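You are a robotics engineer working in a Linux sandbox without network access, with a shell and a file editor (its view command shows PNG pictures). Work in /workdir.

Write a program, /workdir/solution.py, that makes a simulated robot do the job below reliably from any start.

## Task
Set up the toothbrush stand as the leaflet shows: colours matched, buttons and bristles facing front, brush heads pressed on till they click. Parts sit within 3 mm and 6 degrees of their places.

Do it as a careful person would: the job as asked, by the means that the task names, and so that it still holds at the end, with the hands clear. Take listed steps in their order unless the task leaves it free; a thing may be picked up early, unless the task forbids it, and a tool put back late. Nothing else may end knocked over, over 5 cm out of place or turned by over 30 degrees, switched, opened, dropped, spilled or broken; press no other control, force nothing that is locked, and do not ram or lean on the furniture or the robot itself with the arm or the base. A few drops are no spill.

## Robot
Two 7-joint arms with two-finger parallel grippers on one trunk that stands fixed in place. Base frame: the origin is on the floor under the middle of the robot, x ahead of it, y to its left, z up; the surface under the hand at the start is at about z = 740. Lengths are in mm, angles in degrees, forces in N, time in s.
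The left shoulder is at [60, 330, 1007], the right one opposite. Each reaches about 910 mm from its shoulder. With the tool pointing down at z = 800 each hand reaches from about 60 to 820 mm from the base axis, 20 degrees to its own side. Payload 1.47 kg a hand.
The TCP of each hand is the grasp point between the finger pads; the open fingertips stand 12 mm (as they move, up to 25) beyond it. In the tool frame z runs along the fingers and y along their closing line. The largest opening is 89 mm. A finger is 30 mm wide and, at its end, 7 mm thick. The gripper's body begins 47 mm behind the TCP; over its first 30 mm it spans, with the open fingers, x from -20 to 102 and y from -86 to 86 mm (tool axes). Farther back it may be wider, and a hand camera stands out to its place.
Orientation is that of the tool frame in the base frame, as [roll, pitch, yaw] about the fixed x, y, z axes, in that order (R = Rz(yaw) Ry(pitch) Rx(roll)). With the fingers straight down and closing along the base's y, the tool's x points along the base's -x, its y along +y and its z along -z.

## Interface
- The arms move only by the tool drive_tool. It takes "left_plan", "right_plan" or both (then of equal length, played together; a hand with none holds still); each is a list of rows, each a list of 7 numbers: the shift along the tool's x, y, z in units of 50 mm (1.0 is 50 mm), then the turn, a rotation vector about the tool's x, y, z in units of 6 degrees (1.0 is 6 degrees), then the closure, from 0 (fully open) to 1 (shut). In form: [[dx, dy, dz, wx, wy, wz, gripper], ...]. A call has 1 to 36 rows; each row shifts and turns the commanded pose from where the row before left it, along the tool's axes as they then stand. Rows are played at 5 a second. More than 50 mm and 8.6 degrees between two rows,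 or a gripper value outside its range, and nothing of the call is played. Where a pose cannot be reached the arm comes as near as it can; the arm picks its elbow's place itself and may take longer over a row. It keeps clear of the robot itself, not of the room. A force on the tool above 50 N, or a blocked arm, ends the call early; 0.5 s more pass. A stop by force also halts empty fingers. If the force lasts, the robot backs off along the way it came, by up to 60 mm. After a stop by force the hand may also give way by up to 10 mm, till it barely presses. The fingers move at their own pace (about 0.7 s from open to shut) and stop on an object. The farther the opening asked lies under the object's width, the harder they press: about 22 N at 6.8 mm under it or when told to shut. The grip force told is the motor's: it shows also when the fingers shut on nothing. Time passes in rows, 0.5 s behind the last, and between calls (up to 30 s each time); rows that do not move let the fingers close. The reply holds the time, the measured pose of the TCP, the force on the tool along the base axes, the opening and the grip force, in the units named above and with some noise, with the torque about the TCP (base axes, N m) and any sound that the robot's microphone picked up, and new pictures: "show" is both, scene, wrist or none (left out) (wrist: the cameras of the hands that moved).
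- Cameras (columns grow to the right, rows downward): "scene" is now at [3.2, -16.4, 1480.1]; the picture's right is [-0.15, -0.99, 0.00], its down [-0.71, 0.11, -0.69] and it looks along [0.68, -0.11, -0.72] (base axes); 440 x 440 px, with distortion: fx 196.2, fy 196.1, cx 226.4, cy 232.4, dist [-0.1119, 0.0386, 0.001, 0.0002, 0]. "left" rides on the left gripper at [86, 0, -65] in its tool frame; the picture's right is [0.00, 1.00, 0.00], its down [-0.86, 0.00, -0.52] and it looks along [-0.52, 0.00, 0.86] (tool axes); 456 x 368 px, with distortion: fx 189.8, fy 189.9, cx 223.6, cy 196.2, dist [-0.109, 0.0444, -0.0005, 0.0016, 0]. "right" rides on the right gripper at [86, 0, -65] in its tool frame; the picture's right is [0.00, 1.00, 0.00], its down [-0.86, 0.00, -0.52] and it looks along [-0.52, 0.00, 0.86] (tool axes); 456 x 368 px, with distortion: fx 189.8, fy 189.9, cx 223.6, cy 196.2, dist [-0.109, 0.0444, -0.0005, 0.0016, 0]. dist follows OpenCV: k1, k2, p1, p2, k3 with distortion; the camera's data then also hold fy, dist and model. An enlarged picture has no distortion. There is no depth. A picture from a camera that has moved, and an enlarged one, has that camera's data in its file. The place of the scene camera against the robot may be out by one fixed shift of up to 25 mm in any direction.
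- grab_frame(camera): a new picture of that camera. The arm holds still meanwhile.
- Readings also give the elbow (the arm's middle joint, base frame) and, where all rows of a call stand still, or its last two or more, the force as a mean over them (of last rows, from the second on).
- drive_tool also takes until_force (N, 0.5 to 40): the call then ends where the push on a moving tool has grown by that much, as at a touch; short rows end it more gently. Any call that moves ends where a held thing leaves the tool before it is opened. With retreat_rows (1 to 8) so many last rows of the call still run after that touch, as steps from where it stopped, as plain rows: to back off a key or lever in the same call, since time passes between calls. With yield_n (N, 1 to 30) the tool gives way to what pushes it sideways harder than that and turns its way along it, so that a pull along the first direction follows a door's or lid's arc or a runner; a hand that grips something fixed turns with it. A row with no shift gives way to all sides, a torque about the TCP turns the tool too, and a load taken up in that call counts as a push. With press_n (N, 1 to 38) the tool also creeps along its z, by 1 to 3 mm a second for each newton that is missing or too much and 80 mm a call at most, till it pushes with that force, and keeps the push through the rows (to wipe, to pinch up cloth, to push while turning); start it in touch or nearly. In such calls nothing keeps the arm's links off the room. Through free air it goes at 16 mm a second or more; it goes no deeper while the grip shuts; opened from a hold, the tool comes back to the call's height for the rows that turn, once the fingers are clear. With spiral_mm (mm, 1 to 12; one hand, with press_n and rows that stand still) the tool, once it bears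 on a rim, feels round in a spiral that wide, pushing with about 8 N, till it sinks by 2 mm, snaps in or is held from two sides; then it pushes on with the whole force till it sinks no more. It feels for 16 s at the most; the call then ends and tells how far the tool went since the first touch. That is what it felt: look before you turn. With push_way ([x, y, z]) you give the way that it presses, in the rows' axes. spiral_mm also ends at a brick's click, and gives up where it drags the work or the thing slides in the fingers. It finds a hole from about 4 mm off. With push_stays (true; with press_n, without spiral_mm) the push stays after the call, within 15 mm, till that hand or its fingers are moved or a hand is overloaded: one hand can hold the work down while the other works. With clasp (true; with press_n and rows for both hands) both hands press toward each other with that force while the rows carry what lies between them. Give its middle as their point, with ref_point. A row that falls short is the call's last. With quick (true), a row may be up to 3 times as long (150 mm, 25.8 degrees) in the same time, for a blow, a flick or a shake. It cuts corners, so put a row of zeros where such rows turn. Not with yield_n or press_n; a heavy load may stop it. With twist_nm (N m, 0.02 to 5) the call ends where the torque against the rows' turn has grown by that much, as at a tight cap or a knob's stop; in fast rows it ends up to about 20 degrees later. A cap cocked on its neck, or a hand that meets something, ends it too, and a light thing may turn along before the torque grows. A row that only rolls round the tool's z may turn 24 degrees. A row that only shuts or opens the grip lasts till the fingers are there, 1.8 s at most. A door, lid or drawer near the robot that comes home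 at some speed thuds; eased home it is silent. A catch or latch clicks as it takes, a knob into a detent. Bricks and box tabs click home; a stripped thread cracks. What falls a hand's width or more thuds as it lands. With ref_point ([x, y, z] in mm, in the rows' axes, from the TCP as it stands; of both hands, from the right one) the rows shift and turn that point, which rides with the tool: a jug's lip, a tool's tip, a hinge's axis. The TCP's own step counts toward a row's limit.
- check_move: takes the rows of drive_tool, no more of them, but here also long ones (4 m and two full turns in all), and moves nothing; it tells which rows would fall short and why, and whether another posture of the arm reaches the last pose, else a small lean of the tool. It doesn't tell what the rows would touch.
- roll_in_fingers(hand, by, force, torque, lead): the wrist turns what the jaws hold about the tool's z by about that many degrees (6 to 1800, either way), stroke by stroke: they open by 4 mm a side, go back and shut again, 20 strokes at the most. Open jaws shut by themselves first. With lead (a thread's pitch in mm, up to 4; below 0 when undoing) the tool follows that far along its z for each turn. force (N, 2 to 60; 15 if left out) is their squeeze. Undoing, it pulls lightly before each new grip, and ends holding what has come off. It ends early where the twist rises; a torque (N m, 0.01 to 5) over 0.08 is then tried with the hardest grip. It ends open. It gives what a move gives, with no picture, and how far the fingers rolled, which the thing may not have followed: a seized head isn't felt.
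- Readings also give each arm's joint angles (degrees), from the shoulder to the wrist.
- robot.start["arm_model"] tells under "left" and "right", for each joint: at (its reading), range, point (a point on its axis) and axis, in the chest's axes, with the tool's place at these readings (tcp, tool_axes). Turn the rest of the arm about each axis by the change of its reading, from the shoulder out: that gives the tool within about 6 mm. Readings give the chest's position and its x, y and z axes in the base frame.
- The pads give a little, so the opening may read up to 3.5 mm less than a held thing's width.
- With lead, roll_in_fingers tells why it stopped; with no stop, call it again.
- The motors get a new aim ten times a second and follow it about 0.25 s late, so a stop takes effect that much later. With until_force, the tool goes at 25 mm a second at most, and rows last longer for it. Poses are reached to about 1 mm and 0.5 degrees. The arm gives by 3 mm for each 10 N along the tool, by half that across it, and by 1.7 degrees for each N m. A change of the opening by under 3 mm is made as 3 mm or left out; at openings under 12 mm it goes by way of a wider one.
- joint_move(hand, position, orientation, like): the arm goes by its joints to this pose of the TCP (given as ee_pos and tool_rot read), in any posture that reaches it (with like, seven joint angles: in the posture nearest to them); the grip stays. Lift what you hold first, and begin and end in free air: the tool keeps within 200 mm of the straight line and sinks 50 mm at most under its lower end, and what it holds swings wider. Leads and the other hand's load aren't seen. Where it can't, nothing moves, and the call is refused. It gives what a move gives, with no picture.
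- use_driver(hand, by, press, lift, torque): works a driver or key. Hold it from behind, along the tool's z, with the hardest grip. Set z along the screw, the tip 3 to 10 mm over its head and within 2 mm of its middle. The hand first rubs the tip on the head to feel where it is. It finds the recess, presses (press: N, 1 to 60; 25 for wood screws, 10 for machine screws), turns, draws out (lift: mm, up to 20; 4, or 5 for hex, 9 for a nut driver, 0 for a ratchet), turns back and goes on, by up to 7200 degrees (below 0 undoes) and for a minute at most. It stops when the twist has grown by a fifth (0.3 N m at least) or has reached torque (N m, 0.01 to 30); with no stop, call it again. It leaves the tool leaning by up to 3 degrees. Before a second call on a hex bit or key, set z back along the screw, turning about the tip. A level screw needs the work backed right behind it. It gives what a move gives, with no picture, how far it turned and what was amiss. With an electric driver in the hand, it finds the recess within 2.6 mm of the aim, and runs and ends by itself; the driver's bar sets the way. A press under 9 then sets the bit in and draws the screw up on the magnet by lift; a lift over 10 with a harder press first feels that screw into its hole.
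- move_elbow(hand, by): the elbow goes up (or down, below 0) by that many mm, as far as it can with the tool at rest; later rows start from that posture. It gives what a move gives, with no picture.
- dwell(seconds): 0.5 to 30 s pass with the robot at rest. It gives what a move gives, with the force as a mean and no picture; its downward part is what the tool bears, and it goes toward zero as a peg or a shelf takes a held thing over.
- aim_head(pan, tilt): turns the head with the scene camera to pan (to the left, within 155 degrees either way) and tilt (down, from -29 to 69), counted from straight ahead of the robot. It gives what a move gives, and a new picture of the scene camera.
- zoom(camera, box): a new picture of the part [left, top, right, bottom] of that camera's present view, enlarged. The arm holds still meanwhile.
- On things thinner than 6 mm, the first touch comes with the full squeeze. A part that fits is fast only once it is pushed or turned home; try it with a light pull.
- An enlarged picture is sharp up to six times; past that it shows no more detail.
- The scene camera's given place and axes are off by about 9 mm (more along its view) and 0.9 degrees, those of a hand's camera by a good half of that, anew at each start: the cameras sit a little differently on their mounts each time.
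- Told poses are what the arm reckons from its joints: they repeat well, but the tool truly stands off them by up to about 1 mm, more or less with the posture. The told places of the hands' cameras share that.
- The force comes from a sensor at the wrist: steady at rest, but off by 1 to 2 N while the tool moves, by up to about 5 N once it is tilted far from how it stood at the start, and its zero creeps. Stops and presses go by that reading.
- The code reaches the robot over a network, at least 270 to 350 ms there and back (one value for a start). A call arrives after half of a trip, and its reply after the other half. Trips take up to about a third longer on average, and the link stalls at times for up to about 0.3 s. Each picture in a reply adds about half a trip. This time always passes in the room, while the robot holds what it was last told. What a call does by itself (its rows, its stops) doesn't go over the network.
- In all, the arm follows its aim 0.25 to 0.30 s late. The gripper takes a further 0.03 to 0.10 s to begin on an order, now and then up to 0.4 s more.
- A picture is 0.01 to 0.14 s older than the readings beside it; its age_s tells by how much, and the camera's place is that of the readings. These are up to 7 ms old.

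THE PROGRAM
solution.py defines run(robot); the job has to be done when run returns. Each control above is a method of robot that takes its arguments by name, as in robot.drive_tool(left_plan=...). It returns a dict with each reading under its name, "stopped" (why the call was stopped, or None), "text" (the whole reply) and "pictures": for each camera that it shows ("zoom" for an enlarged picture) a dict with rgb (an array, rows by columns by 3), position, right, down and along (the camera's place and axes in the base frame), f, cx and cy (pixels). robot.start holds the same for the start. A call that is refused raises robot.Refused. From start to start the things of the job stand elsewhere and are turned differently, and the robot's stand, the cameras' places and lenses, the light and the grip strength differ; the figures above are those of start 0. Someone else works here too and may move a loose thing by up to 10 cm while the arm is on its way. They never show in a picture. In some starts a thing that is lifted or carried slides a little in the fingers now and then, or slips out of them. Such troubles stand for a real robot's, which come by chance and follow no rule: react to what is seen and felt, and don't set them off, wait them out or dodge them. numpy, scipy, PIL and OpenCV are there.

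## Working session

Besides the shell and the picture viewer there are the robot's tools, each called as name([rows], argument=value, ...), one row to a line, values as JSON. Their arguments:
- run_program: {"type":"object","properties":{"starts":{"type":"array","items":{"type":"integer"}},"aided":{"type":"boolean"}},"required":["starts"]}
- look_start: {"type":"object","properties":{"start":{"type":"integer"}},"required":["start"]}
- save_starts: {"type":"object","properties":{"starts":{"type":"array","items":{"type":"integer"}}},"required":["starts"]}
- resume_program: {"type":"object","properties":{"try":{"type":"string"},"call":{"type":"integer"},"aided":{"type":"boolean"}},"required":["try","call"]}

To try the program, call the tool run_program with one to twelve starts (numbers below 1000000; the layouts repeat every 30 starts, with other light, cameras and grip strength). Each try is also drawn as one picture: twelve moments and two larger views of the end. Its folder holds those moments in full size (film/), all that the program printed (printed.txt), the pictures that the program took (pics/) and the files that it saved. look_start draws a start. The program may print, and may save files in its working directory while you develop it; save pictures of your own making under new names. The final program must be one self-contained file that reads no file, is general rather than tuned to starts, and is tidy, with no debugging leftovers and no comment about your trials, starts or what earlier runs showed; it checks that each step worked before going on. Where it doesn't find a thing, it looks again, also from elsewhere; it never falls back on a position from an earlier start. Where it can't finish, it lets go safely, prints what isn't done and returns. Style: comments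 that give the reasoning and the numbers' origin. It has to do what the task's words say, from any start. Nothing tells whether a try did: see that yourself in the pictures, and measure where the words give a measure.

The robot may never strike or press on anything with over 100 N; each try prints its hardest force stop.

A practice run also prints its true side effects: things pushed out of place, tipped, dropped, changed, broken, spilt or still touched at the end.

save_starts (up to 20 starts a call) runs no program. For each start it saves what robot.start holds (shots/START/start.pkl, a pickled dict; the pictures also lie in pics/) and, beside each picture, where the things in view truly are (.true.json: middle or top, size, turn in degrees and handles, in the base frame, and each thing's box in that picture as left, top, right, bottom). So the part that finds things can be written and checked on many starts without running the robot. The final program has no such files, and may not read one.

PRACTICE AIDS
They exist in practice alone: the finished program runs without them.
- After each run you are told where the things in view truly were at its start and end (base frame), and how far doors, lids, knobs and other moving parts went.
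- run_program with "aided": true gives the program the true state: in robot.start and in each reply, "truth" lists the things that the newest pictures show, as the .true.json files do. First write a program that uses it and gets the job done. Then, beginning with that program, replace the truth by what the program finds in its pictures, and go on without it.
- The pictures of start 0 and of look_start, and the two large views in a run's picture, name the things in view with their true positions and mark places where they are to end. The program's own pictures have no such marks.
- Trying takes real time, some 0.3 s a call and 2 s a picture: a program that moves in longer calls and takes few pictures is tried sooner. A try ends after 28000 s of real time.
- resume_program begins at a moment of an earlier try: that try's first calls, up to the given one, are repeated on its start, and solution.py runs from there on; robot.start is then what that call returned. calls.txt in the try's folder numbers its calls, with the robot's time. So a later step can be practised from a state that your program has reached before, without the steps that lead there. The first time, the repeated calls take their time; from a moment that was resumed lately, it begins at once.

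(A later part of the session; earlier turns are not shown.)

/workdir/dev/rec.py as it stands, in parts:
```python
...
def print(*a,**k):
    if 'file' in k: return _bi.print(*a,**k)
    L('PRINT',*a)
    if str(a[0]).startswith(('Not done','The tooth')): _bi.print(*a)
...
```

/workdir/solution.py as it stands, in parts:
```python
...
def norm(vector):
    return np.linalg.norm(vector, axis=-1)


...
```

run_program(starts=[25,26,27,28,29,75,76,77,78,79])

```text
start 25: the program ran to its end; ended at 905 s after 497 calls; force stops 0; side effects: none; picture: runs/035_start25/film.png
truly, at the start (base frame, mm): toothbrush handle middle [615.0, 305.0, 821.0], turned -115.0 degrees; name ring middle [415.0, 225.0, 754.0], turned -90.0 degrees; bristle hood middle [537.0, 347.0, 756.0], turned -133.0 degrees; toothbrush handle middle [615.0, 225.0, 821.0], turned -75.0 degrees; name ring middle [415.0, 385.0, 754.0], turned -90.0 degrees; bristle hood middle [505.0, 215.0, 756.0], turned -45.0 degrees; toothbrush handle middle [615.0, 385.0, 821.0], turned -60.0 degrees; name ring middle [415.0, 305.0, 754.0], turned -90.0 degrees; bristle hood middle [477.0, 385.0, 756.0], turned -90.0 degrees; drip pan middle [434.0, -275.0, 751.0], turned -90.0 degrees; mint paste tube middle [530.0, -189.0, 806.0], turned 26.0 degrees; sand timer middle [510.0, -261.0, 787.0], turned 57.0 degrees; rinsing beaker middle [560.0, -330.0, 782.0], turned 126.0 degrees; click-on brush head middle [543.0, 385.0, 780.0], turned -90.0 degrees; click-on brush head middle [543.0, 305.0, 780.0], turned -90.0 degrees; click-on brush head middle [543.0, 225.0, 780.0], turned -90.0 degrees
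truly, at the end (base frame, mm): toothbrush handle middle [526.0, 87.0, 840.0], turned -91.0 degrees; name ring middle [525.0, 88.0, 895.0], turned -102.0 degrees; bristle hood middle [522.0, 87.0, 961.0], turned -89.0 degrees; toothbrush handle middle [526.0, 15.0, 840.0], turned -90.0 degrees; name ring middle [526.0, 15.0, 896.0], turned -135.0 degrees; bristle hood middle [522.0, 14.0, 961.0], turned -90.0 degrees; toothbrush handle middle [526.0, -57.0, 840.0], turned -90.0 degrees; name ring middle [526.0, -57.0, 895.0], turned -120.0 degrees; bristle hood middle [523.0, -57.0, 961.0], turned -90.0 degrees; drip pan middle [516.0, 15.0, 753.0], turned -90.0 degrees; mint paste tube middle [590.0, 101.0, 826.0], turned -89.0 degrees; sand timer middle [590.0, 41.0, 806.0], turned 87.0 degrees; rinsing beaker middle [590.0, -39.0, 819.0], turned 156.0 degrees; click-on brush head middle [524.0, 87.0, 934.0], turned -90.0 degrees; click-on brush head middle [524.0, -57.0, 934.0], turned -91.0 degrees; click-on brush head middle [524.0, 15.0, 934.0], turned -90.0 degrees
The toothbrush stand is set up.

start 26: the program ran to its end; ended at 895 s after 516 calls; force stops 0; side effects: none; picture: runs/035_start26/film.png
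truly, at the start (base frame, mm): toothbrush handle middle [519.0, 198.0, 821.0], turned -116.0 degrees; name ring middle [319.0, 120.0, 754.0], turned -91.0 degrees; bristle hood middle [394.0, 164.0, 756.0], turned 31.0 degrees; toothbrush handle middle [519.0, 118.0, 821.0], turned -76.0 degrees; name ring middle [320.0, 280.0, 754.0], turned -91.0 degrees; bristle hood middle [381.0, 119.0, 756.0], turned -91.0 degrees; toothbrush handle middle [520.0, 278.0, 821.0], turned -61.0 degrees; name ring middle [319.0, 200.0, 754.0], turned -91.0 degrees; bristle hood middle [382.0, 279.0, 756.0], turned -91.0 degrees; drip pan middle [334.0, -375.0, 751.0], turned -90.0 degrees; mint paste tube middle [488.0, -330.0, 806.0], turned -90.0 degrees; sand timer middle [405.0, -438.0, 787.0], turned 84.0 degrees; rinsing beaker middle [469.0, -411.0, 782.0], turned 48.0 degrees; click-on brush head middle [448.0, 279.0, 780.0], turned -91.0 degrees; click-on brush head middle [447.0, 199.0, 780.0], turned -91.0 degrees; click-on brush head middle [446.0, 119.0, 780.0], turned -91.0 degrees
truly, at the end (base frame, mm): toothbrush handle middle [426.0, -13.0, 840.0], turned -90.0 degrees; name ring middle [426.0, -13.0, 896.0], turned -91.0 degrees; bristle hood middle [422.0, -14.0, 961.0], turned 90.0 degrees; toothbrush handle middle [426.0, -85.0, 840.0], turned -90.0 degrees; name ring middle [427.0, -85.0, 895.0], turned -136.0 degrees; bristle hood middle [423.0, -85.0, 961.0], turned -91.0 degrees; toothbrush handle middle [426.0, -157.0, 840.0], turned -88.0 degrees; name ring middle [426.0, -157.0, 896.0], turned -119.0 degrees; bristle hood middle [423.0, -157.0, 961.0], turned -89.0 degrees; drip pan middle [417.0, -84.0, 753.0], turned -90.0 degrees; mint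 paste tube middle [490.0, 2.0, 826.0], turned -90.0 degrees; sand timer middle [490.0, -59.0, 806.0], turned 129.0 degrees; rinsing beaker middle [491.0, -139.0, 819.0], turned 78.0 degrees; click-on brush head middle [424.0, -13.0, 934.0], turned -90.0 degrees; click-on brush head middle [424.0, -85.0, 934.0], turned -91.0 degrees; click-on brush head middle [424.0, -157.0, 934.0], turned -91.0 degrees
The toothbrush stand is set up.

start 27: the program ran to its end; ended at 896 s after 499 calls; force stops 0; side effects: none; picture: runs/035_start27/film.png
truly, at the start (base frame, mm): toothbrush handle middle [565.0, 355.0, 821.0], turned -115.0 degrees; name ring middle [365.0, 275.0, 754.0], turned -90.0 degrees; bristle hood middle [438.0, 316.0, 756.0], turned -77.0 degrees; toothbrush handle middle [565.0, 275.0, 821.0], turned -75.0 degrees; name ring middle [365.0, 435.0, 754.0], turned -90.0 degrees; bristle hood middle [427.0, 275.0, 756.0], turned -90.0 degrees; toothbrush handle middle [565.0, 435.0, 821.0], turned -60.0 degrees; name ring middle [365.0, 355.0, 754.0], turned -90.0 degrees; bristle hood middle [427.0, 435.0, 756.0], turned -90.0 degrees; drip pan middle [349.0, -216.0, 751.0], turned -93.0 degrees; mint paste tube middle [454.0, -144.0, 806.0], turned 146.0 degrees; sand timer middle [436.0, -225.0, 787.0], turned 43.0 degrees; rinsing beaker middle [496.0, -294.0, 782.0], turned -93.0 degrees; click-on brush head middle [493.0, 435.0, 780.0], turned -90.0 degrees; click-on brush head middle [493.0, 355.0, 780.0], turned -90.0 degrees; click-on brush head middle [493.0, 275.0, 780.0], turned -90.0 degrees
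truly, at the end (base frame, mm): toothbrush handle middle [476.0, 138.0, 840.0], turned -90.0 degrees; name ring middle [475.0, 138.0, 896.0], turned -105.0 degrees; bristle hood middle [472.0, 138.0, 961.0], turned -88.0 degrees; toothbrush handle middle [476.0, 66.0, 840.0], turned -89.0 degrees; name ring middle [476.0, 66.0, 895.0], turned -135.0 degrees; bristle hood middle [472.0, 66.0, 961.0], turned -88.0 degrees; toothbrush handle middle [476.0, -7.0, 840.0], turned -90.0 degrees; name ring middle [476.0, -7.0, 896.0], turned -135.0 degrees; bristle hood middle [473.0, -7.0, 961.0], turned -89.0 degrees; drip pan middle [466.0, 65.0, 753.0], turned -90.0 degrees; mint paste tube middle [540.0, 151.0, 826.0], turned -90.0 degrees; sand timer middle [541.0, 91.0, 806.0], turned 74.0 degrees; rinsing beaker middle [540.0, 11.0, 819.0], turned -63.0 degrees; click-on brush head middle [474.0, 138.0, 934.0], turned -89.0 degrees; click-on brush head middle [474.0, 65.0, 934.0], turned -91.0 degrees; click-on brush head middle [474.0, -7.0, 934.0], turned -91.0 degrees
The toothbrush stand is set up.

start 28: the program ran to its end; ended at 907 s after 518 calls; force stops 0; side effects: none; picture: runs/035_start28/film.png
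truly, at the start (base frame, mm): toothbrush handle middle [565.0, 305.0, 821.0], turned -115.0 degrees; name ring middle [365.0, 225.0, 754.0], turned -90.0 degrees; bristle hood middle [427.0, 305.0, 756.0], turned -90.0 degrees; toothbrush handle middle [565.0, 225.0, 821.0], turned -75.0 degrees; name ring middle [365.0, 385.0, 754.0], turned -90.0 degrees; bristle hood middle [427.0, 225.0, 756.0], turned -90.0 degrees; toothbrush handle middle [565.0, 385.0, 821.0], turned -60.0 degrees; name ring middle [365.0, 305.0, 754.0], turned -90.0 degrees; bristle hood middle [427.0, 385.0, 756.0], turned -90.0 degrees; drip pan middle [368.0, -296.0, 751.0], turned -78.0 degrees; mint paste tube middle [500.0, -187.0, 806.0], turned -78.0 degrees; sand timer middle [467.0, -226.0, 787.0], turned 2.0 degrees; rinsing beaker middle [476.0, -343.0, 782.0], turned 151.0 degrees; click-on brush head middle [493.0, 385.0, 780.0], turned -90.0 degrees; click-on brush head middle [493.0, 305.0, 780.0], turned -90.0 degrees; click-on brush head middle [493.0, 225.0, 780.0], turned -90.0 degrees
truly, at the end (base frame, mm): toothbrush handle middle [476.0, 87.0, 840.0], turned -91.0 degrees; name ring middle [476.0, 87.0, 896.0], turned -105.0 degrees; bristle hood middle [472.0, 87.0, 961.0], turned -88.0 degrees; toothbrush handle middle [476.0, 15.0, 840.0], turned -90.0 degrees; name ring middle [476.0, 15.0, 896.0], turned -135.0 degrees; bristle hood middle [472.0, 16.0, 961.0], turned -91.0 degrees; toothbrush handle middle [476.0, -57.0, 840.0], turned -89.0 degrees; name ring middle [477.0, -57.0, 896.0], turned -134.0 degrees; bristle hood middle [473.0, -57.0, 961.0], turned -89.0 degrees; drip pan middle [466.0, 16.0, 753.0], turned -90.0 degrees; mint paste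 tube middle [540.0, 101.0, 826.0], turned -90.0 degrees; sand timer middle [540.0, 41.0, 806.0], turned 32.0 degrees; rinsing beaker middle [540.0, -39.0, 819.0], turned -179.0 degrees; click-on brush head middle [474.0, 87.0, 934.0], turned -91.0 degrees; click-on brush head middle [474.0, -57.0, 934.0], turned -91.0 degrees; click-on brush head middle [474.0, 15.0, 935.0], turned -91.0 degrees
The toothbrush stand is set up.

start 29: the program ran to its end; ended at 923 s after 490 calls; force stops 0; side effects: none; picture: runs/035_start29/film.png
truly, at the start (base frame, mm): toothbrush handle middle [665.0, 355.0, 821.0], turned -115.0 degrees; name ring middle [465.0, 275.0, 754.0], turned -90.0 degrees; bristle hood middle [550.0, 360.0, 756.0], turned -124.0 degrees; toothbrush handle middle [665.0, 275.0, 821.0], turned -75.0 degrees; name ring middle [465.0, 435.0, 754.0], turned -90.0 degrees; bristle hood middle [558.0, 269.0, 756.0], turned 169.0 degrees; toothbrush handle middle [665.0, 435.0, 821.0], turned -60.0 degrees; name ring middle [465.0, 355.0, 754.0], turned -90.0 degrees; bristle hood middle [527.0, 435.0, 756.0], turned -90.0 degrees; drip pan middle [458.0, -230.0, 751.0], turned -90.0 degrees; mint paste tube middle [532.0, -146.0, 806.0], turned -85.0 degrees; sand timer middle [609.0, -224.0, 787.0], turned -90.0 degrees; rinsing beaker middle [547.0, -239.0, 782.0], turned -168.0 degrees; click-on brush head middle [593.0, 435.0, 780.0], turned -90.0 degrees; click-on brush head middle [593.0, 355.0, 780.0], turned -90.0 degrees; click-on brush head middle [593.0, 275.0, 780.0], turned -90.0 degrees
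truly, at the end (base frame, mm): toothbrush handle middle [576.0, 137.0, 840.0], turned -91.0 degrees; name ring middle [576.0, 138.0, 895.0], turned -105.0 degrees; bristle hood middle [572.0, 138.0, 960.0], turned -90.0 degrees; toothbrush handle middle [576.0, 65.0, 840.0], turned -90.0 degrees; name ring middle [576.0, 64.0, 896.0], turned -135.0 degrees; bristle hood middle [572.0, 65.0, 961.0], turned 91.0 degrees; toothbrush handle middle [576.0, -7.0, 840.0], turned -90.0 degrees; name ring middle [576.0, -7.0, 896.0], turned -120.0 degrees; bristle hood middle [572.0, -8.0, 961.0], turned -89.0 degrees; drip pan middle [566.0, 65.0, 753.0], turned -90.0 degrees; mint paste tube middle [640.0, 151.0, 826.0], turned -89.0 degrees; sand timer middle [640.0, 91.0, 806.0], turned -60.0 degrees; rinsing beaker middle [640.0, 11.0, 819.0], turned -153.0 degrees; click-on brush head middle [574.0, 137.0, 934.0], turned -90.0 degrees; click-on brush head middle [574.0, 65.0, 934.0], turned -89.0 degrees; click-on brush head middle [574.0, -7.0, 934.0], turned -90.0 degrees
The toothbrush stand is set up.

start 75: the program ran to its end; ended at 904 s after 500 calls; force stops 0; side effects: none; picture: runs/035_start75/film.png
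truly, at the start (base frame, mm): toothbrush handle middle [715.0, 255.0, 821.0], turned -115.0 degrees; name ring middle [515.0, 175.0, 754.0], turned -90.0 degrees; bristle hood middle [664.0, 215.0, 756.0], turned -90.0 degrees; toothbrush handle middle [715.0, 175.0, 821.0], turned -75.0 degrees; name ring middle [515.0, 335.0, 754.0], turned -90.0 degrees; bristle hood middle [577.0, 175.0, 756.0], turned -90.0 degrees; toothbrush handle middle [715.0, 335.0, 821.0], turned -60.0 degrees; name ring middle [515.0, 255.0, 754.0], turned -90.0 degrees; bristle hood middle [577.0, 335.0, 756.0], turned -90.0 degrees; drip pan middle [510.0, -320.0, 751.0], turned -94.0 degrees; mint paste tube middle [627.0, -240.0, 806.0], turned -15.0 degrees; sand timer middle [599.0, -323.0, 787.0], turned -93.0 degrees; rinsing beaker middle [606.0, -381.0, 782.0], turned 172.0 degrees; click-on brush head middle [643.0, 335.0, 780.0], turned -90.0 degrees; click-on brush head middle [643.0, 255.0, 780.0], turned -90.0 degrees; click-on brush head middle [643.0, 175.0, 780.0], turned -90.0 degrees
truly, at the end (base frame, mm): toothbrush handle middle [626.0, 37.0, 840.0], turned -91.0 degrees; name ring middle [626.0, 37.0, 895.0], turned -106.0 degrees; bristle hood middle [622.0, 37.0, 961.0], turned -89.0 degrees; toothbrush handle middle [626.0, -35.0, 840.0], turned -89.0 degrees; name ring middle [626.0, -35.0, 896.0], turned -119.0 degrees; bristle hood middle [622.0, -34.0, 961.0], turned -88.0 degrees; toothbrush handle middle [626.0, -106.0, 840.0], turned -89.0 degrees; name ring middle [626.0, -106.0, 896.0], turned -120.0 degrees; bristle hood middle [622.0, -106.0, 961.0], turned -89.0 degrees; drip pan middle [616.0, -35.0, 753.0], turned -90.0 degrees; mint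 paste tube middle [690.0, 52.0, 826.0], turned -88.0 degrees; sand timer middle [690.0, -9.0, 806.0], turned -106.0 degrees; rinsing beaker middle [690.0, -89.0, 819.0], turned -158.0 degrees; click-on brush head middle [624.0, -35.0, 934.0], turned -90.0 degrees; click-on brush head middle [624.0, -106.0, 934.0], turned -90.0 degrees; click-on brush head middle [624.0, 37.0, 934.0], turned -91.0 degrees
paste tube: no grip suits both its place and its seat
The toothbrush stand is set up.

start 76: the program ran to its end; ended at 968 s after 520 calls; force stops 0; side effects: none; picture: runs/035_start76/film.png
truly, at the start (base frame, mm): toothbrush handle middle [625.0, 264.0, 821.0], turned -114.0 degrees; name ring middle [427.0, 180.0, 754.0], turned -89.0 degrees; bristle hood middle [575.0, 224.0, 756.0], turned -93.0 degrees; toothbrush handle middle [627.0, 184.0, 821.0], turned -74.0 degrees; name ring middle [424.0, 340.0, 754.0], turned -89.0 degrees; bristle hood middle [516.0, 180.0, 756.0], turned -141.0 degrees; toothbrush handle middle [624.0, 344.0, 821.0], turned -59.0 degrees; name ring middle [426.0, 260.0, 754.0], turned -89.0 degrees; bristle hood middle [486.0, 341.0, 756.0], turned -89.0 degrees; drip pan middle [420.0, -330.0, 751.0], turned -88.0 degrees; mint paste tube middle [568.0, -244.0, 806.0], turned -88.0 degrees; sand timer middle [521.0, -272.0, 787.0], turned -128.0 degrees; rinsing beaker middle [518.0, -387.0, 782.0], turned -54.0 degrees; click-on brush head middle [552.0, 343.0, 780.0], turned -89.0 degrees; click-on brush head middle [553.0, 263.0, 780.0], turned -89.0 degrees; click-on brush head middle [555.0, 183.0, 780.0], turned -89.0 degrees
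truly, at the end (base frame, mm): toothbrush handle middle [530.0, 36.0, 840.0], turned -89.0 degrees; name ring middle [530.0, 36.0, 895.0], turned -104.0 degrees; bristle hood middle [526.0, 36.0, 961.0], turned -89.0 degrees; toothbrush handle middle [530.0, -36.0, 840.0], turned -89.0 degrees; name ring middle [531.0, -36.0, 896.0], turned -132.0 degrees; bristle hood middle [526.0, -36.0, 961.0], turned -89.0 degrees; toothbrush handle middle [532.0, -108.0, 840.0], turned -89.0 degrees; name ring middle [531.0, -108.0, 895.0], turned -119.0 degrees; bristle hood middle [528.0, -107.0, 961.0], turned -89.0 degrees; drip pan middle [518.0, -35.0, 753.0], turned -90.0 degrees; mint paste tube middle [593.0, 52.0, 826.0], turned -89.0 degrees; sand timer middle [595.0, -9.0, 806.0], turned -97.0 degrees; rinsing beaker middle [596.0, -89.0, 819.0], turned -24.0 degrees; click-on brush head middle [528.0, -36.0, 934.0], turned -89.0 degrees; click-on brush head middle [530.0, -108.0, 934.0], turned -89.0 degrees; click-on brush head middle [528.0, 36.0, 934.0], turned -89.0 degrees
The toothbrush stand is set up.

start 77: the program ran to its end; ended at 871 s after 485 calls; force stops 0; side effects: none; picture: runs/035_start77/film.png
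truly, at the start (base frame, mm): toothbrush handle middle [565.0, 355.0, 821.0], turned -115.0 degrees; name ring middle [365.0, 275.0, 754.0], turned -90.0 degrees; bristle hood middle [453.0, 332.0, 756.0], turned 70.0 degrees; toothbrush handle middle [565.0, 275.0, 821.0], turned -75.0 degrees; name ring middle [365.0, 435.0, 754.0], turned -90.0 degrees; bristle hood middle [490.0, 247.0, 756.0], turned 92.0 degrees; toothbrush handle middle [565.0, 435.0, 821.0], turned -60.0 degrees; name ring middle [365.0, 355.0, 754.0], turned -90.0 degrees; bristle hood middle [427.0, 435.0, 756.0], turned -90.0 degrees; drip pan middle [384.0, -225.0, 751.0], turned -90.0 degrees; mint paste tube middle [559.0, -184.0, 806.0], turned -117.0 degrees; sand timer middle [455.0, -295.0, 787.0], turned 61.0 degrees; rinsing beaker middle [535.0, -295.0, 782.0], turned -90.0 degrees; click-on brush head middle [493.0, 435.0, 780.0], turned -90.0 degrees; click-on brush head middle [493.0, 355.0, 780.0], turned -90.0 degrees; click-on brush head middle [493.0, 275.0, 780.0], turned -90.0 degrees
truly, at the end (base frame, mm): toothbrush handle middle [476.0, 137.0, 840.0], turned -89.0 degrees; name ring middle [476.0, 138.0, 895.0], turned -105.0 degrees; bristle hood middle [473.0, 138.0, 961.0], turned 90.0 degrees; toothbrush handle middle [476.0, 65.0, 840.0], turned -89.0 degrees; name ring middle [476.0, 65.0, 895.0], turned -134.0 degrees; bristle hood middle [472.0, 65.0, 961.0], turned 92.0 degrees; toothbrush handle middle [476.0, -7.0, 840.0], turned -89.0 degrees; name ring middle [476.0, -7.0, 896.0], turned -135.0 degrees; bristle hood middle [472.0, -7.0, 961.0], turned -89.0 degrees; drip pan middle [466.0, 66.0, 753.0], turned -90.0 degrees; mint paste tube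 middle [540.0, 152.0, 826.0], turned -89.0 degrees; sand timer middle [540.0, 91.0, 806.0], turned 91.0 degrees; rinsing beaker middle [540.0, 11.0, 819.0], turned -60.0 degrees; click-on brush head middle [474.0, 65.0, 934.0], turned -90.0 degrees; click-on brush head middle [474.0, 138.0, 934.0], turned -90.0 degrees; click-on brush head middle [474.0, -7.0, 934.0], turned -90.0 degrees
The toothbrush stand is set up.

start 78: the program ran to its end; ended at 913 s after 498 calls; force stops 0; side effects: none; picture: runs/035_start78/film.png
truly, at the start (base frame, mm): toothbrush handle middle [515.0, 205.0, 821.0], turned -115.0 degrees; name ring middle [315.0, 125.0, 754.0], turned -90.0 degrees; bristle hood middle [395.0, 233.0, 756.0], turned -77.0 degrees; toothbrush handle middle [515.0, 125.0, 821.0], turned -75.0 degrees; name ring middle [315.0, 285.0, 754.0], turned -90.0 degrees; bristle hood middle [377.0, 125.0, 756.0], turned -90.0 degrees; toothbrush handle middle [515.0, 285.0, 821.0], turned -60.0 degrees; name ring middle [315.0, 205.0, 754.0], turned -90.0 degrees; bristle hood middle [377.0, 285.0, 756.0], turned -90.0 degrees; drip pan middle [320.0, -366.0, 751.0], turned -91.0 degrees; mint paste tube middle [472.0, -288.0, 806.0], turned -91.0 degrees; sand timer middle [412.0, -312.0, 787.0], turned -172.0 degrees; rinsing beaker middle [470.0, -438.0, 782.0], turned -91.0 degrees; click-on brush head middle [443.0, 285.0, 780.0], turned -90.0 degrees; click-on brush head middle [443.0, 205.0, 780.0], turned -90.0 degrees; click-on brush head middle [443.0, 125.0, 780.0], turned -90.0 degrees
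truly, at the end (base frame, mm): toothbrush handle middle [426.0, -13.0, 840.0], turned -90.0 degrees; name ring middle [426.0, -13.0, 896.0], turned -90.0 degrees; bristle hood middle [423.0, -13.0, 961.0], turned -89.0 degrees; toothbrush handle middle [426.0, -85.0, 840.0], turned -91.0 degrees; name ring middle [426.0, -85.0, 895.0], turned -136.0 degrees; bristle hood middle [422.0, -85.0, 961.0], turned -90.0 degrees; toothbrush handle middle [426.0, -157.0, 840.0], turned -89.0 degrees; name ring middle [426.0, -157.0, 896.0], turned -119.0 degrees; bristle hood middle [423.0, -157.0, 961.0], turned -91.0 degrees; drip pan middle [416.0, -84.0, 753.0], turned -90.0 degrees; mint paste tube middle [490.0, 1.0, 826.0], turned -90.0 degrees; sand timer middle [490.0, -59.0, 806.0], turned -142.0 degrees; rinsing beaker middle [491.0, -139.0, 819.0], turned -46.0 degrees; click-on brush head middle [424.0, -13.0, 934.0], turned -90.0 degrees; click-on brush head middle [424.0, -85.0, 934.0], turned -91.0 degrees; click-on brush head middle [424.0, -157.0, 934.0], turned -91.0 degrees
The toothbrush stand is set up.

start 79: the program ran to its end; ended at 1017 s after 522 calls; force stops 0; side effects: none; picture: runs/035_start79/film.png
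truly, at the start (base frame, mm): toothbrush handle middle [566.0, 253.0, 821.0], turned -115.0 degrees; name ring middle [366.0, 173.0, 754.0], turned -90.0 degrees; bristle hood middle [414.0, 280.0, 756.0], turned -148.0 degrees; toothbrush handle middle [566.0, 173.0, 821.0], turned -75.0 degrees; name ring middle [366.0, 333.0, 754.0], turned -90.0 degrees; bristle hood middle [428.0, 173.0, 756.0], turned -90.0 degrees; toothbrush handle middle [566.0, 333.0, 821.0], turned -60.0 degrees; name ring middle [366.0, 253.0, 754.0], turned -90.0 degrees; bristle hood middle [428.0, 333.0, 756.0], turned -90.0 degrees; drip pan middle [376.0, -315.0, 751.0], turned -90.0 degrees; mint paste tube middle [528.0, -236.0, 806.0], turned -90.0 degrees; sand timer middle [462.0, -314.0, 787.0], turned 104.0 degrees; rinsing beaker middle [527.0, -386.0, 782.0], turned -90.0 degrees; click-on brush head middle [494.0, 333.0, 780.0], turned -90.0 degrees; click-on brush head middle [494.0, 253.0, 780.0], turned -90.0 degrees; click-on brush head middle [494.0, 173.0, 780.0], turned -90.0 degrees
truly, at the end (base frame, mm): toothbrush handle middle [476.0, 37.0, 840.0], turned -89.0 degrees; name ring middle [476.0, 37.0, 896.0], turned -109.0 degrees; bristle hood middle [472.0, 37.0, 961.0], turned -88.0 degrees; toothbrush handle middle [476.0, -35.0, 840.0], turned -90.0 degrees; name ring middle [476.0, -35.0, 895.0], turned -133.0 degrees; bristle hood middle [472.0, -36.0, 961.0], turned -89.0 degrees; toothbrush handle middle [476.0, -107.0, 840.0], turned -90.0 degrees; name ring middle [475.0, -107.0, 896.0], turned -120.0 degrees; bristle hood middle [472.0, -107.0, 961.0], turned -89.0 degrees; drip pan middle [466.0, -35.0, 753.0], turned -90.0 degrees; mint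 paste tube middle [540.0, 52.0, 826.0], turned -90.0 degrees; sand timer middle [541.0, -8.0, 806.0], turned 134.0 degrees; rinsing beaker middle [540.0, -89.0, 819.0], turned -60.0 degrees; click-on brush head middle [474.0, 37.0, 934.0], turned -89.0 degrees; click-on brush head middle [474.0, -35.0, 934.0], turned -90.0 degrees; click-on brush head middle [474.0, -107.0, 934.0], turned -90.0 degrees
blue hood: it is no longer where it was
The toothbrush stand is set up.
```

```bash
cd /workdir && export OMP_NUM_THREADS=1 && cp solution.py /tmp/solution_035.py && cat dev/ends.py && ls runs/035_start25 runs/035_start25/film && (cd dev; python3 ends.py 035) ; for d in runs/035_*; do echo $d $(grep -c . $d/calls.txt) "|" $(cat $d/printed.txt); done; head -5 runs/035_start25/calls.txt | cut -c1-300
```

```text
from lib import *
import collections
W={'Pan':(-10,0,753),'Tube':(64,86,826),'Timer':(64,26,806),'Beaker':(64,-54,819),'Handle':(0,0,840),'Ring':(0,0,895.5),'Head':(-2,0,934),'Hood':(-4,0,960.5)}
N={'Pan':'drip pan','Tube':'paste tube','Timer':'sand timer','Beaker':'beaker','Handle':'toothbrush handle','Ring':'name ring','Head':'brush head','Hood':'bristle hood'}
parts=all_parts(); S=collections.defaultdict(list)
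for f in sorted(sum((glob.glob(f'/workdir/runs/{r}_start*/rec.pkl') for r in sys.argv[1].split(',')),[])):
    try: d=pickle.load(open(f,'rb'))
    except Exception: continue
    if not all(s[3] for s in d['final']['parts']): continue
    seen={}
    for v in d['views'][-22:]:
        for x in v['truth']:
            if 'centre' in x: seen[(x['name'],round(x['centre'][1]/30))]=x
    T=list(seen.values()); st=d['stand']; line=[]
    for p in parts:
        k=type(p).__name__; w=np.array(W[k],float); w[1]+=HANDLE_HOLES.get(p.name.split()[0],0); w=carry(st,w-(0,0,781))
        ts=[x for x in T if N[k] in x['name']]
        if not ts: continue
        x=min(ts,key=lambda x:norm(x['centre']-w))
        if norm(x['centre']-w)>10: continue
        yaw=wrap(x['yaw']+90-yaw_of(st),p.alike) if p.period else 0
        S[k].append((x['tilt'],yaw,*(x['centre']-w)))
        if (k!='Hood' and x['tilt']>2) or abs(yaw)>3.5: line.append('%s %s/%.0f'%(p.name,x['tilt'],yaw))
    print(f.split('/')[-2],' '.join(line),end=' | ')
print()
for k,v in S.items():
    v=np.array(v,float); print(k,len(v),'tilt',dict(sorted(collections.Counter(v[:,0].astype(int).tolist()).items())),'yaw',dict(sorted(collections.Counter(np.abs(v[:,1]).round().astype(int).tolist()).items())),'sd',v[:,2:].std(0),'mean',v[:,2:].mean(0))
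runs/035_start25:
calls.txt
film
film.png
pics
printed.txt
solution.py

runs/035_start25/film:
00_0s.png
01_29s.png
02_83s.png
03_112s.png
04_161s.png
05_213s.png
06_294s.png
07_367s.png
08_514s.png
09_648s.png
10_843s.png
11_905s.png

runs/035_start25 497 | The toothbrush stand is set up.
runs/035_start26 516 | The toothbrush stand is set up.
runs/035_start27 499 | The toothbrush stand is set up.
runs/035_start28 518 | The toothbrush stand is set up.
runs/035_start29 490 | The toothbrush stand is set up.
runs/035_start75 500 | paste tube: no grip suits both its place and its seat The toothbrush stand is set up.
runs/035_start76 520 | The toothbrush stand is set up.
runs/035_start77 485 | The toothbrush stand is set up.
runs/035_start78 498 | The toothbrush stand is set up.
runs/035_start79 522 | blue hood: it is no longer where it was The toothbrush stand is set up.
1 4.4 s drive_tool
2 6.8 s joint_move
3 9.8 s drive_tool
4 15.8 s joint_move
5 19.3 s drive_tool
```

View /workdir/runs/035_start75/film.png

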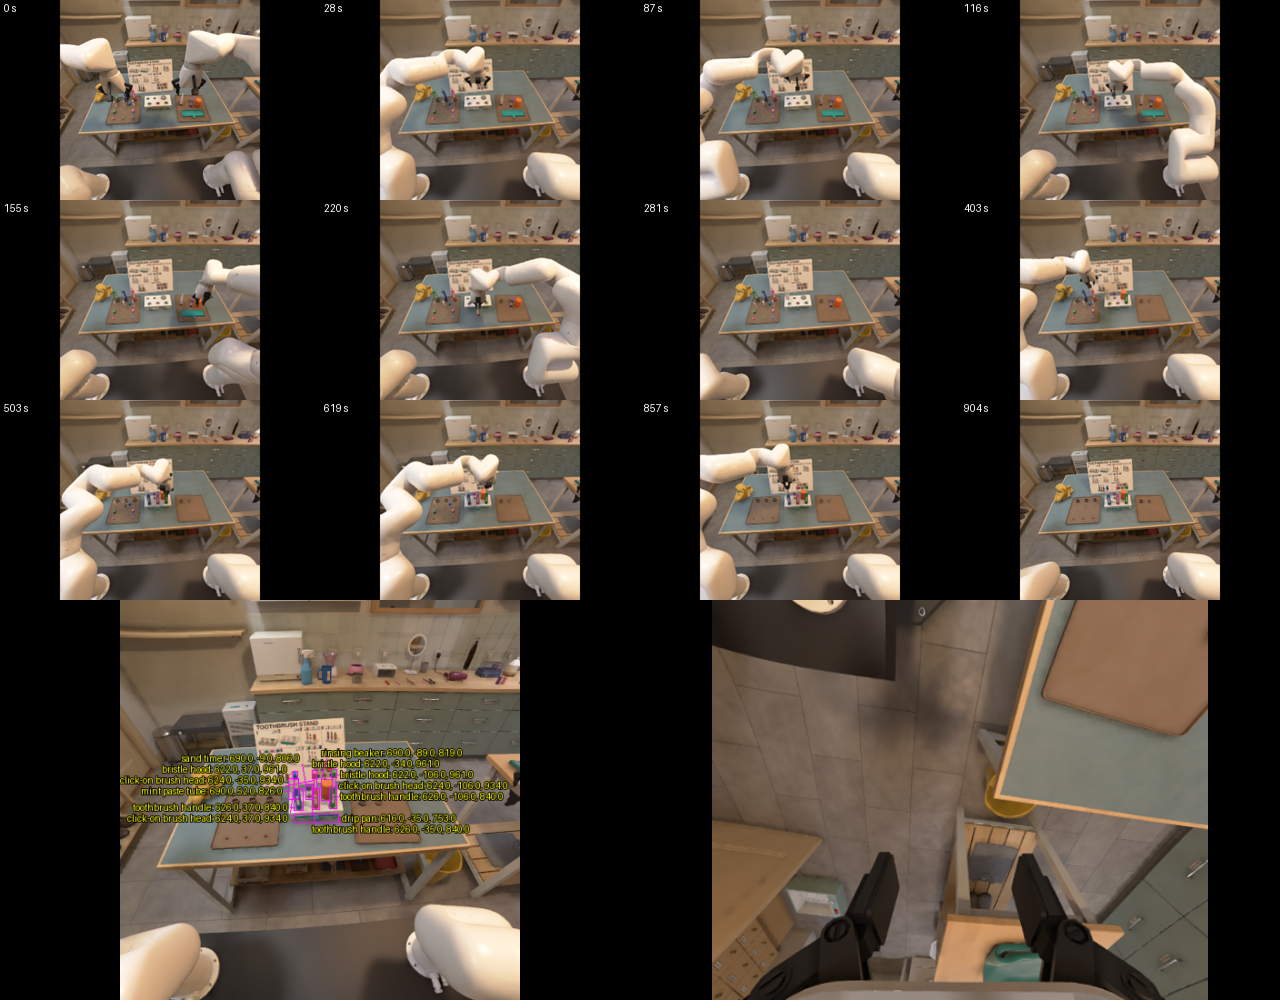

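```bash
cd /workdir && export OMP_NUM_THREADS=1 && cat > dev/t60.py <<'E'
import numpy as np
# end truth of run 035: handles(b,p,g) rings hoods pan tube timer beaker heads ; (x,y,z,yaw)
D={
25:"526 87 840 -91;526 15 840 -90;526 -57 840 -90;525 88 895 0;526 15 896 0;526 -57 895 0;522 87 961 -89;522 14 961 -90;523 -57 961 -90;516 15 753 -90;590 101 826 -89;590 41 806 0;590 -39 819 0;524 87 934 -90;524 15 934 -90;524 -57 934 -91",
26:"426 -13 840 -90;426 -85 840 -90;426 -157 840 -88;426 -13 896 0;427 -85 895 0;426 -157 896 0;422 -14 961 90;423 -85 961 -91;423 -157 961 -89;417 -84 753 -90;490 2 826 -90;490 -59 806 0;491 -139 819 0;424 -13 934 -90;424 -85 934 -91;424 -157 934 -91",
27:"476 138 840 -90;476 66 840 -89;476 -7 840 -90;475 138 896 0;476 66 895 0;476 -7 896 0;472 138 961 -88;472 66 961 -88;473 -7 961 -89;466 65 753 -90;540 151 826 -90;541 91 806 0;540 11 819 0;474 138 934 -89;474 65 934 -91;474 -7 934 -91",
28:"476 87 840 -91;476 15 840 -90;476 -57 840 -89;476 87 896 0;476 15 896 0;477 -57 896 0;472 87 961 -88;472 16 961 -91;473 -57 961 -89;466 16 753 -90;540 101 826 -90;540 41 806 0;540 -39 819 0;474 87 934 -91;474 15 935 -91;474 -57 934 -91",
29:"576 137 840 -91;576 65 840 -90;576 -7 840 -90;576 138 895 0;576 64 896 0;576 -7 896 0;572 138 960 -90;572 65 961 91;572 -8 961 -89;566 65 753 -90;640 151 826 -89;640 91 806 0;640 11 819 0;574 137 934 -90;574 65 934 -89;574 -7 934 -90",
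75:"626 37 840 -91;626 -35 840 -89;626 -106 840 -89;626 37 895 0;626 -35 896 0;626 -106 896 0;622 37 961 -89;622 -34 961 -88;622 -106 961 -89;616 -35 753 -90;690 52 826 -88;690 -9 806 0;690 -89 819 0;624 37 934 -91;624 -35 934 -90;624 -106 934 -90",
76:"530 36 840 -89;530 -36 840 -89;532 -108 840 -89;530 36 895 0;531 -36 896 0;531 -108 895 0;526 36 961 -89;526 -36 961 -89;528 -107 961 -89;518 -35 753 -90;593 52 826 -89;595 -9 806 0;596 -89 819 0;528 36 934 -89;528 -36 934 -89;530 -108 934 -89",
77:"476 137 840 -89;476 65 840 -89;476 -7 840 -89;476 138 895 0;476 65 895 0;476 -7 896 0;473 138 961 90;472 65 961 92;472 -7 961 -89;466 66 753 -90;540 152 826 -89;540 91 806 0;540 11 819 0;474 138 934 -90;474 65 934 -90;474 -7 934 -90",
78:"426 -13 840 -90;426 -85 840 -91;426 -157 840 -89;426 -13 896 0;426 -85 895 0;426 -157 896 0;423 -13 961 -89;422 -85 961 -90;423 -157 961 -91;416 -84 753 -90;490 1 826 -90;490 -59 806 0;491 -139 819 0;424 -13 934 -90;424 -85 934 -91;424 -157 934 -91",
79:"476 37 840 -89;476 -35 840 -90;476 -107 840 -90;476 37 896 0;476 -35 895 0;475 -107 896 0;472 37 961 -88;472 -36 961 -89;472 -107 961 -89;466 -35 753 -90;540 52 826 -90;541 -8 806 0;540 -89 819 0;474 37 934 -89;474 -35 934 -90;474 -107 934 -90"}
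ys=(72,0,-72)
W=np.array([(0,y,840) for y in ys]+[(0,y,895.5) for y in ys]+[(-4,y,960.5) for y in ys]+[(-10,0,753),(64,86,826),(64,26,806),(64,-54,819)]+[(-2,y,934) for y in ys],float)
N='Hb Hp Hg Rb Rp Rg hb hp hg pan tube timer beaker Bb Bp Bg'.split()
for k,s in D.items():
    T=np.array([list(map(float,p.split())) for p in s.split(';')])
    m=np.array([n!='pan' for n in N]); a=W[m,:2]-W[m,:2].mean(0); b=T[m,:2]-T[m,:2].mean(0)
    th=np.arctan2((a[:,0]*b[:,1]-a[:,1]*b[:,0]).sum(),(a*b).sum()); R=np.array([[np.cos(th),-np.sin(th)],[np.sin(th),np.cos(th)]])
    P=T[m,:2].mean(0)-R@W[m,:2].mean(0)
    e=np.c_[T[:,:2]-(W[:,:2]@R.T+P),T[:,2]-W[:,2]]; d=np.linalg.norm(e,axis=1)
    print(k,P.round(1),round(np.degrees(th),2),'worst other',N[np.argmax(d*m)],(d*m).max().round(1),'pan',e[9].round(1),d[9].round(1))
E
python3 dev/t60.py; cat dev/pans.py; grep -n "class Pan" -A45 solution.py; ls runs | grep -E "start(16|46|106|76)$"; ls runs/035_start76/pics | tail -30
```

```text
25 [526.  15.] 0.14 worst other Rb 1.4 pan [-0.   0.1  0. ] 0.1
26 [426.3 -85. ] 0.19 worst other hb 1.1 pan [0.7 1.1 0. ] 1.3
27 [476.1  65.5] 0.03 worst other Rb 1.3 pan [-0.1 -0.5  0. ] 0.5
28 [476.1  15. ] 0.12 worst other hp 1.1 pan [-0.1  1.   0. ] 1.0
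29 [576.  65.] 0.0 worst other Rb 1.1 pan [0. 0. 0.] 0.0
75 [626.  -34.6] -0.01 worst other Rg 0.8 pan [ 0.  -0.4  0. ] 0.4
76 [530.7 -35.8] 0.83 worst other hg 1.0 pan [-2.7  1.   0. ] 2.9
77 [476.1  65.3] -0.05 worst other hb 1.2 pan [-0.1  0.7  0. ] 0.7
78 [426.2 -85. ] 0.06 worst other hb 1.0 pan [-0.2  1.   0. ] 1.0
79 [476.  -34.9] 0.02 worst other timer 1.4 pan [-0.  -0.1  0. ] 0.1
import re,glob,sys
for f in sorted(glob.glob('../runs/0[23][0-9]_start*/log.txt')):
    if int(f.split('/')[2][:3])<int(sys.argv[1]): continue
    t=open(f).read()
    for m in re.finditer(r'> insert \w+ drip pan\n(.*?)\n  (?:> release|< insert)',t,re.S):
        b=m.group(1); out=[]
        h=re.findall(r'< in_hand True held \[(.*?)\] (?:mine-true \[(.*?)\])?',b)
        for p in re.finditer(r'> push_home.*?\n(.*?)< push_home (\w+)',b,re.S):
            rows=re.findall(r"until_force.*?\[\s*([-\d.]+)\s+([-\d.]+)\s+([-\d.]+)\s*\]",p.group(1))
            x,y,z=map(float,rows[-1] if p.group(2)=='False' else rows[0])
            out.append('%s(%.0f,%.1f,%.1f)'%('x' if p.group(2)=='False' else 'OK',x,y,z))
        print(f.split('/')[2],'pitch',[round(float(x[0].split()[5])/1.57,1) for x in h],'z-true',[x[1].split()[-1] for x in h if x[1]],' '.join(out))
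819:class Pan(Part):
820-    keys = (("teal", (-12, 0, 12)), ("teal", (30, 60, 5)), ("teal", (30, -60, 5)))
821-    contact, bite, width = (-19.5, 0, 8), 5.5, 18.1      # the tab; the fingers clear the wall
822-    grips = {0: 0.0, 180: 1.0}
823-    way = excess = np.array([1.0, 0.0, 0.0])
824-    travel, slack, proud = 64.0, 2.0, 2.2
825-    # The slot is 1.2 mm higher and 2.6 mm wider than the pan, whose far edge droops a little.
826-    tries = [(0, y, z) for y in (0, 0.8, -0.8) for z in (0.75, 0.2, 1.3, -0.4)]
827-    side = -1
828-
829-    def standing(self, step=4):
830-        return super().standing(step)
831-
832-
833-class Tube(Part):
834-    keys = (("near red", (0, 0, 15)), ("pale", (0, 0, 110)))
835-    period, rests, socketed, side = 180, ((0, -7),), True, -1
836-    contact, waists, width, leeway = (0, 0, 96), (45, 10, 70, 96), 13.4, 22.0
837-    grips = {90: 0.0, 270: 0.0}                          # flat faces, which fixes its heading
838-
839-    def face(self, views, others):
840-        """The label is on the front only; its print makes that face uneven in tone."""
841-        ys, zs = (grid.ravel() for grid in np.meshgrid(np.arange(-9, 9.1), np.arange(50, 95.1)))
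842-        votes = []
843-        for side in (-1, 1):
844-            points = np.c_[side * np.interp(zs, (55, 90), (11, 6)), ys, zs]
845-            for view in views:
846-                pixels = self.patch(view, points, np.array([side, 0, 0.12]), others)
847-                if len(pixels) > 0.7 * len(points):
848-                    tone = view.tone[..., 1]
849-                    print_share = np.mean(sample(cv2.GaussianBlur(tone, (0, 0), 4) - tone, pixels) > 0.06)
850-                    votes.append(-side * np.clip(print_share - 0.06, -0.06, 0.1))
851-        if sum(votes) < -0.03 or (sum(votes) < 0 and not self.faced):
852-            self.pose = self.pose @ turn(z=180)
853-        return abs(sum(votes)) > 0.03
854-
855-
856-class Timer(Part):
857-    keys = (("purple", (0, 0, 76)),)
858-    period, rests, socketed, side = 0, ((0, 0),), True, -1
859-    contact, waists, bite, width = (0, 0, 76), (70, 14, 82, 4), 9.0, 23.8
860-    grips = ANY_GRIP
861-
862-    def end_up(self, views, others):
863-        """The reddish sand is in the lower bulb. It shows only from the side; a timer that
864-        has landed on an end has fallen straight."""
028_start16
031_start46
032_start106
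035_start76
514_zoom.json
514_zoom.png
518_zoom.json
518_zoom.png
521_zoom.json
521_zoom.png
528_zoom.json
528_zoom.png
536_zoom.json
536_zoom.png
539_zoom.json
539_zoom.png
542_zoom.json
542_zoom.png
545_zoom.json
545_zoom.png
548_zoom.json
548_zoom.png
551_zoom.json
551_zoom.png
554_zoom.json
554_zoom.png
557_zoom.json
557_zoom.png
560_zoom.json
560_zoom.png
563_zoom.json
563_zoom.png
566_zoom.json
566_zoom.png
```

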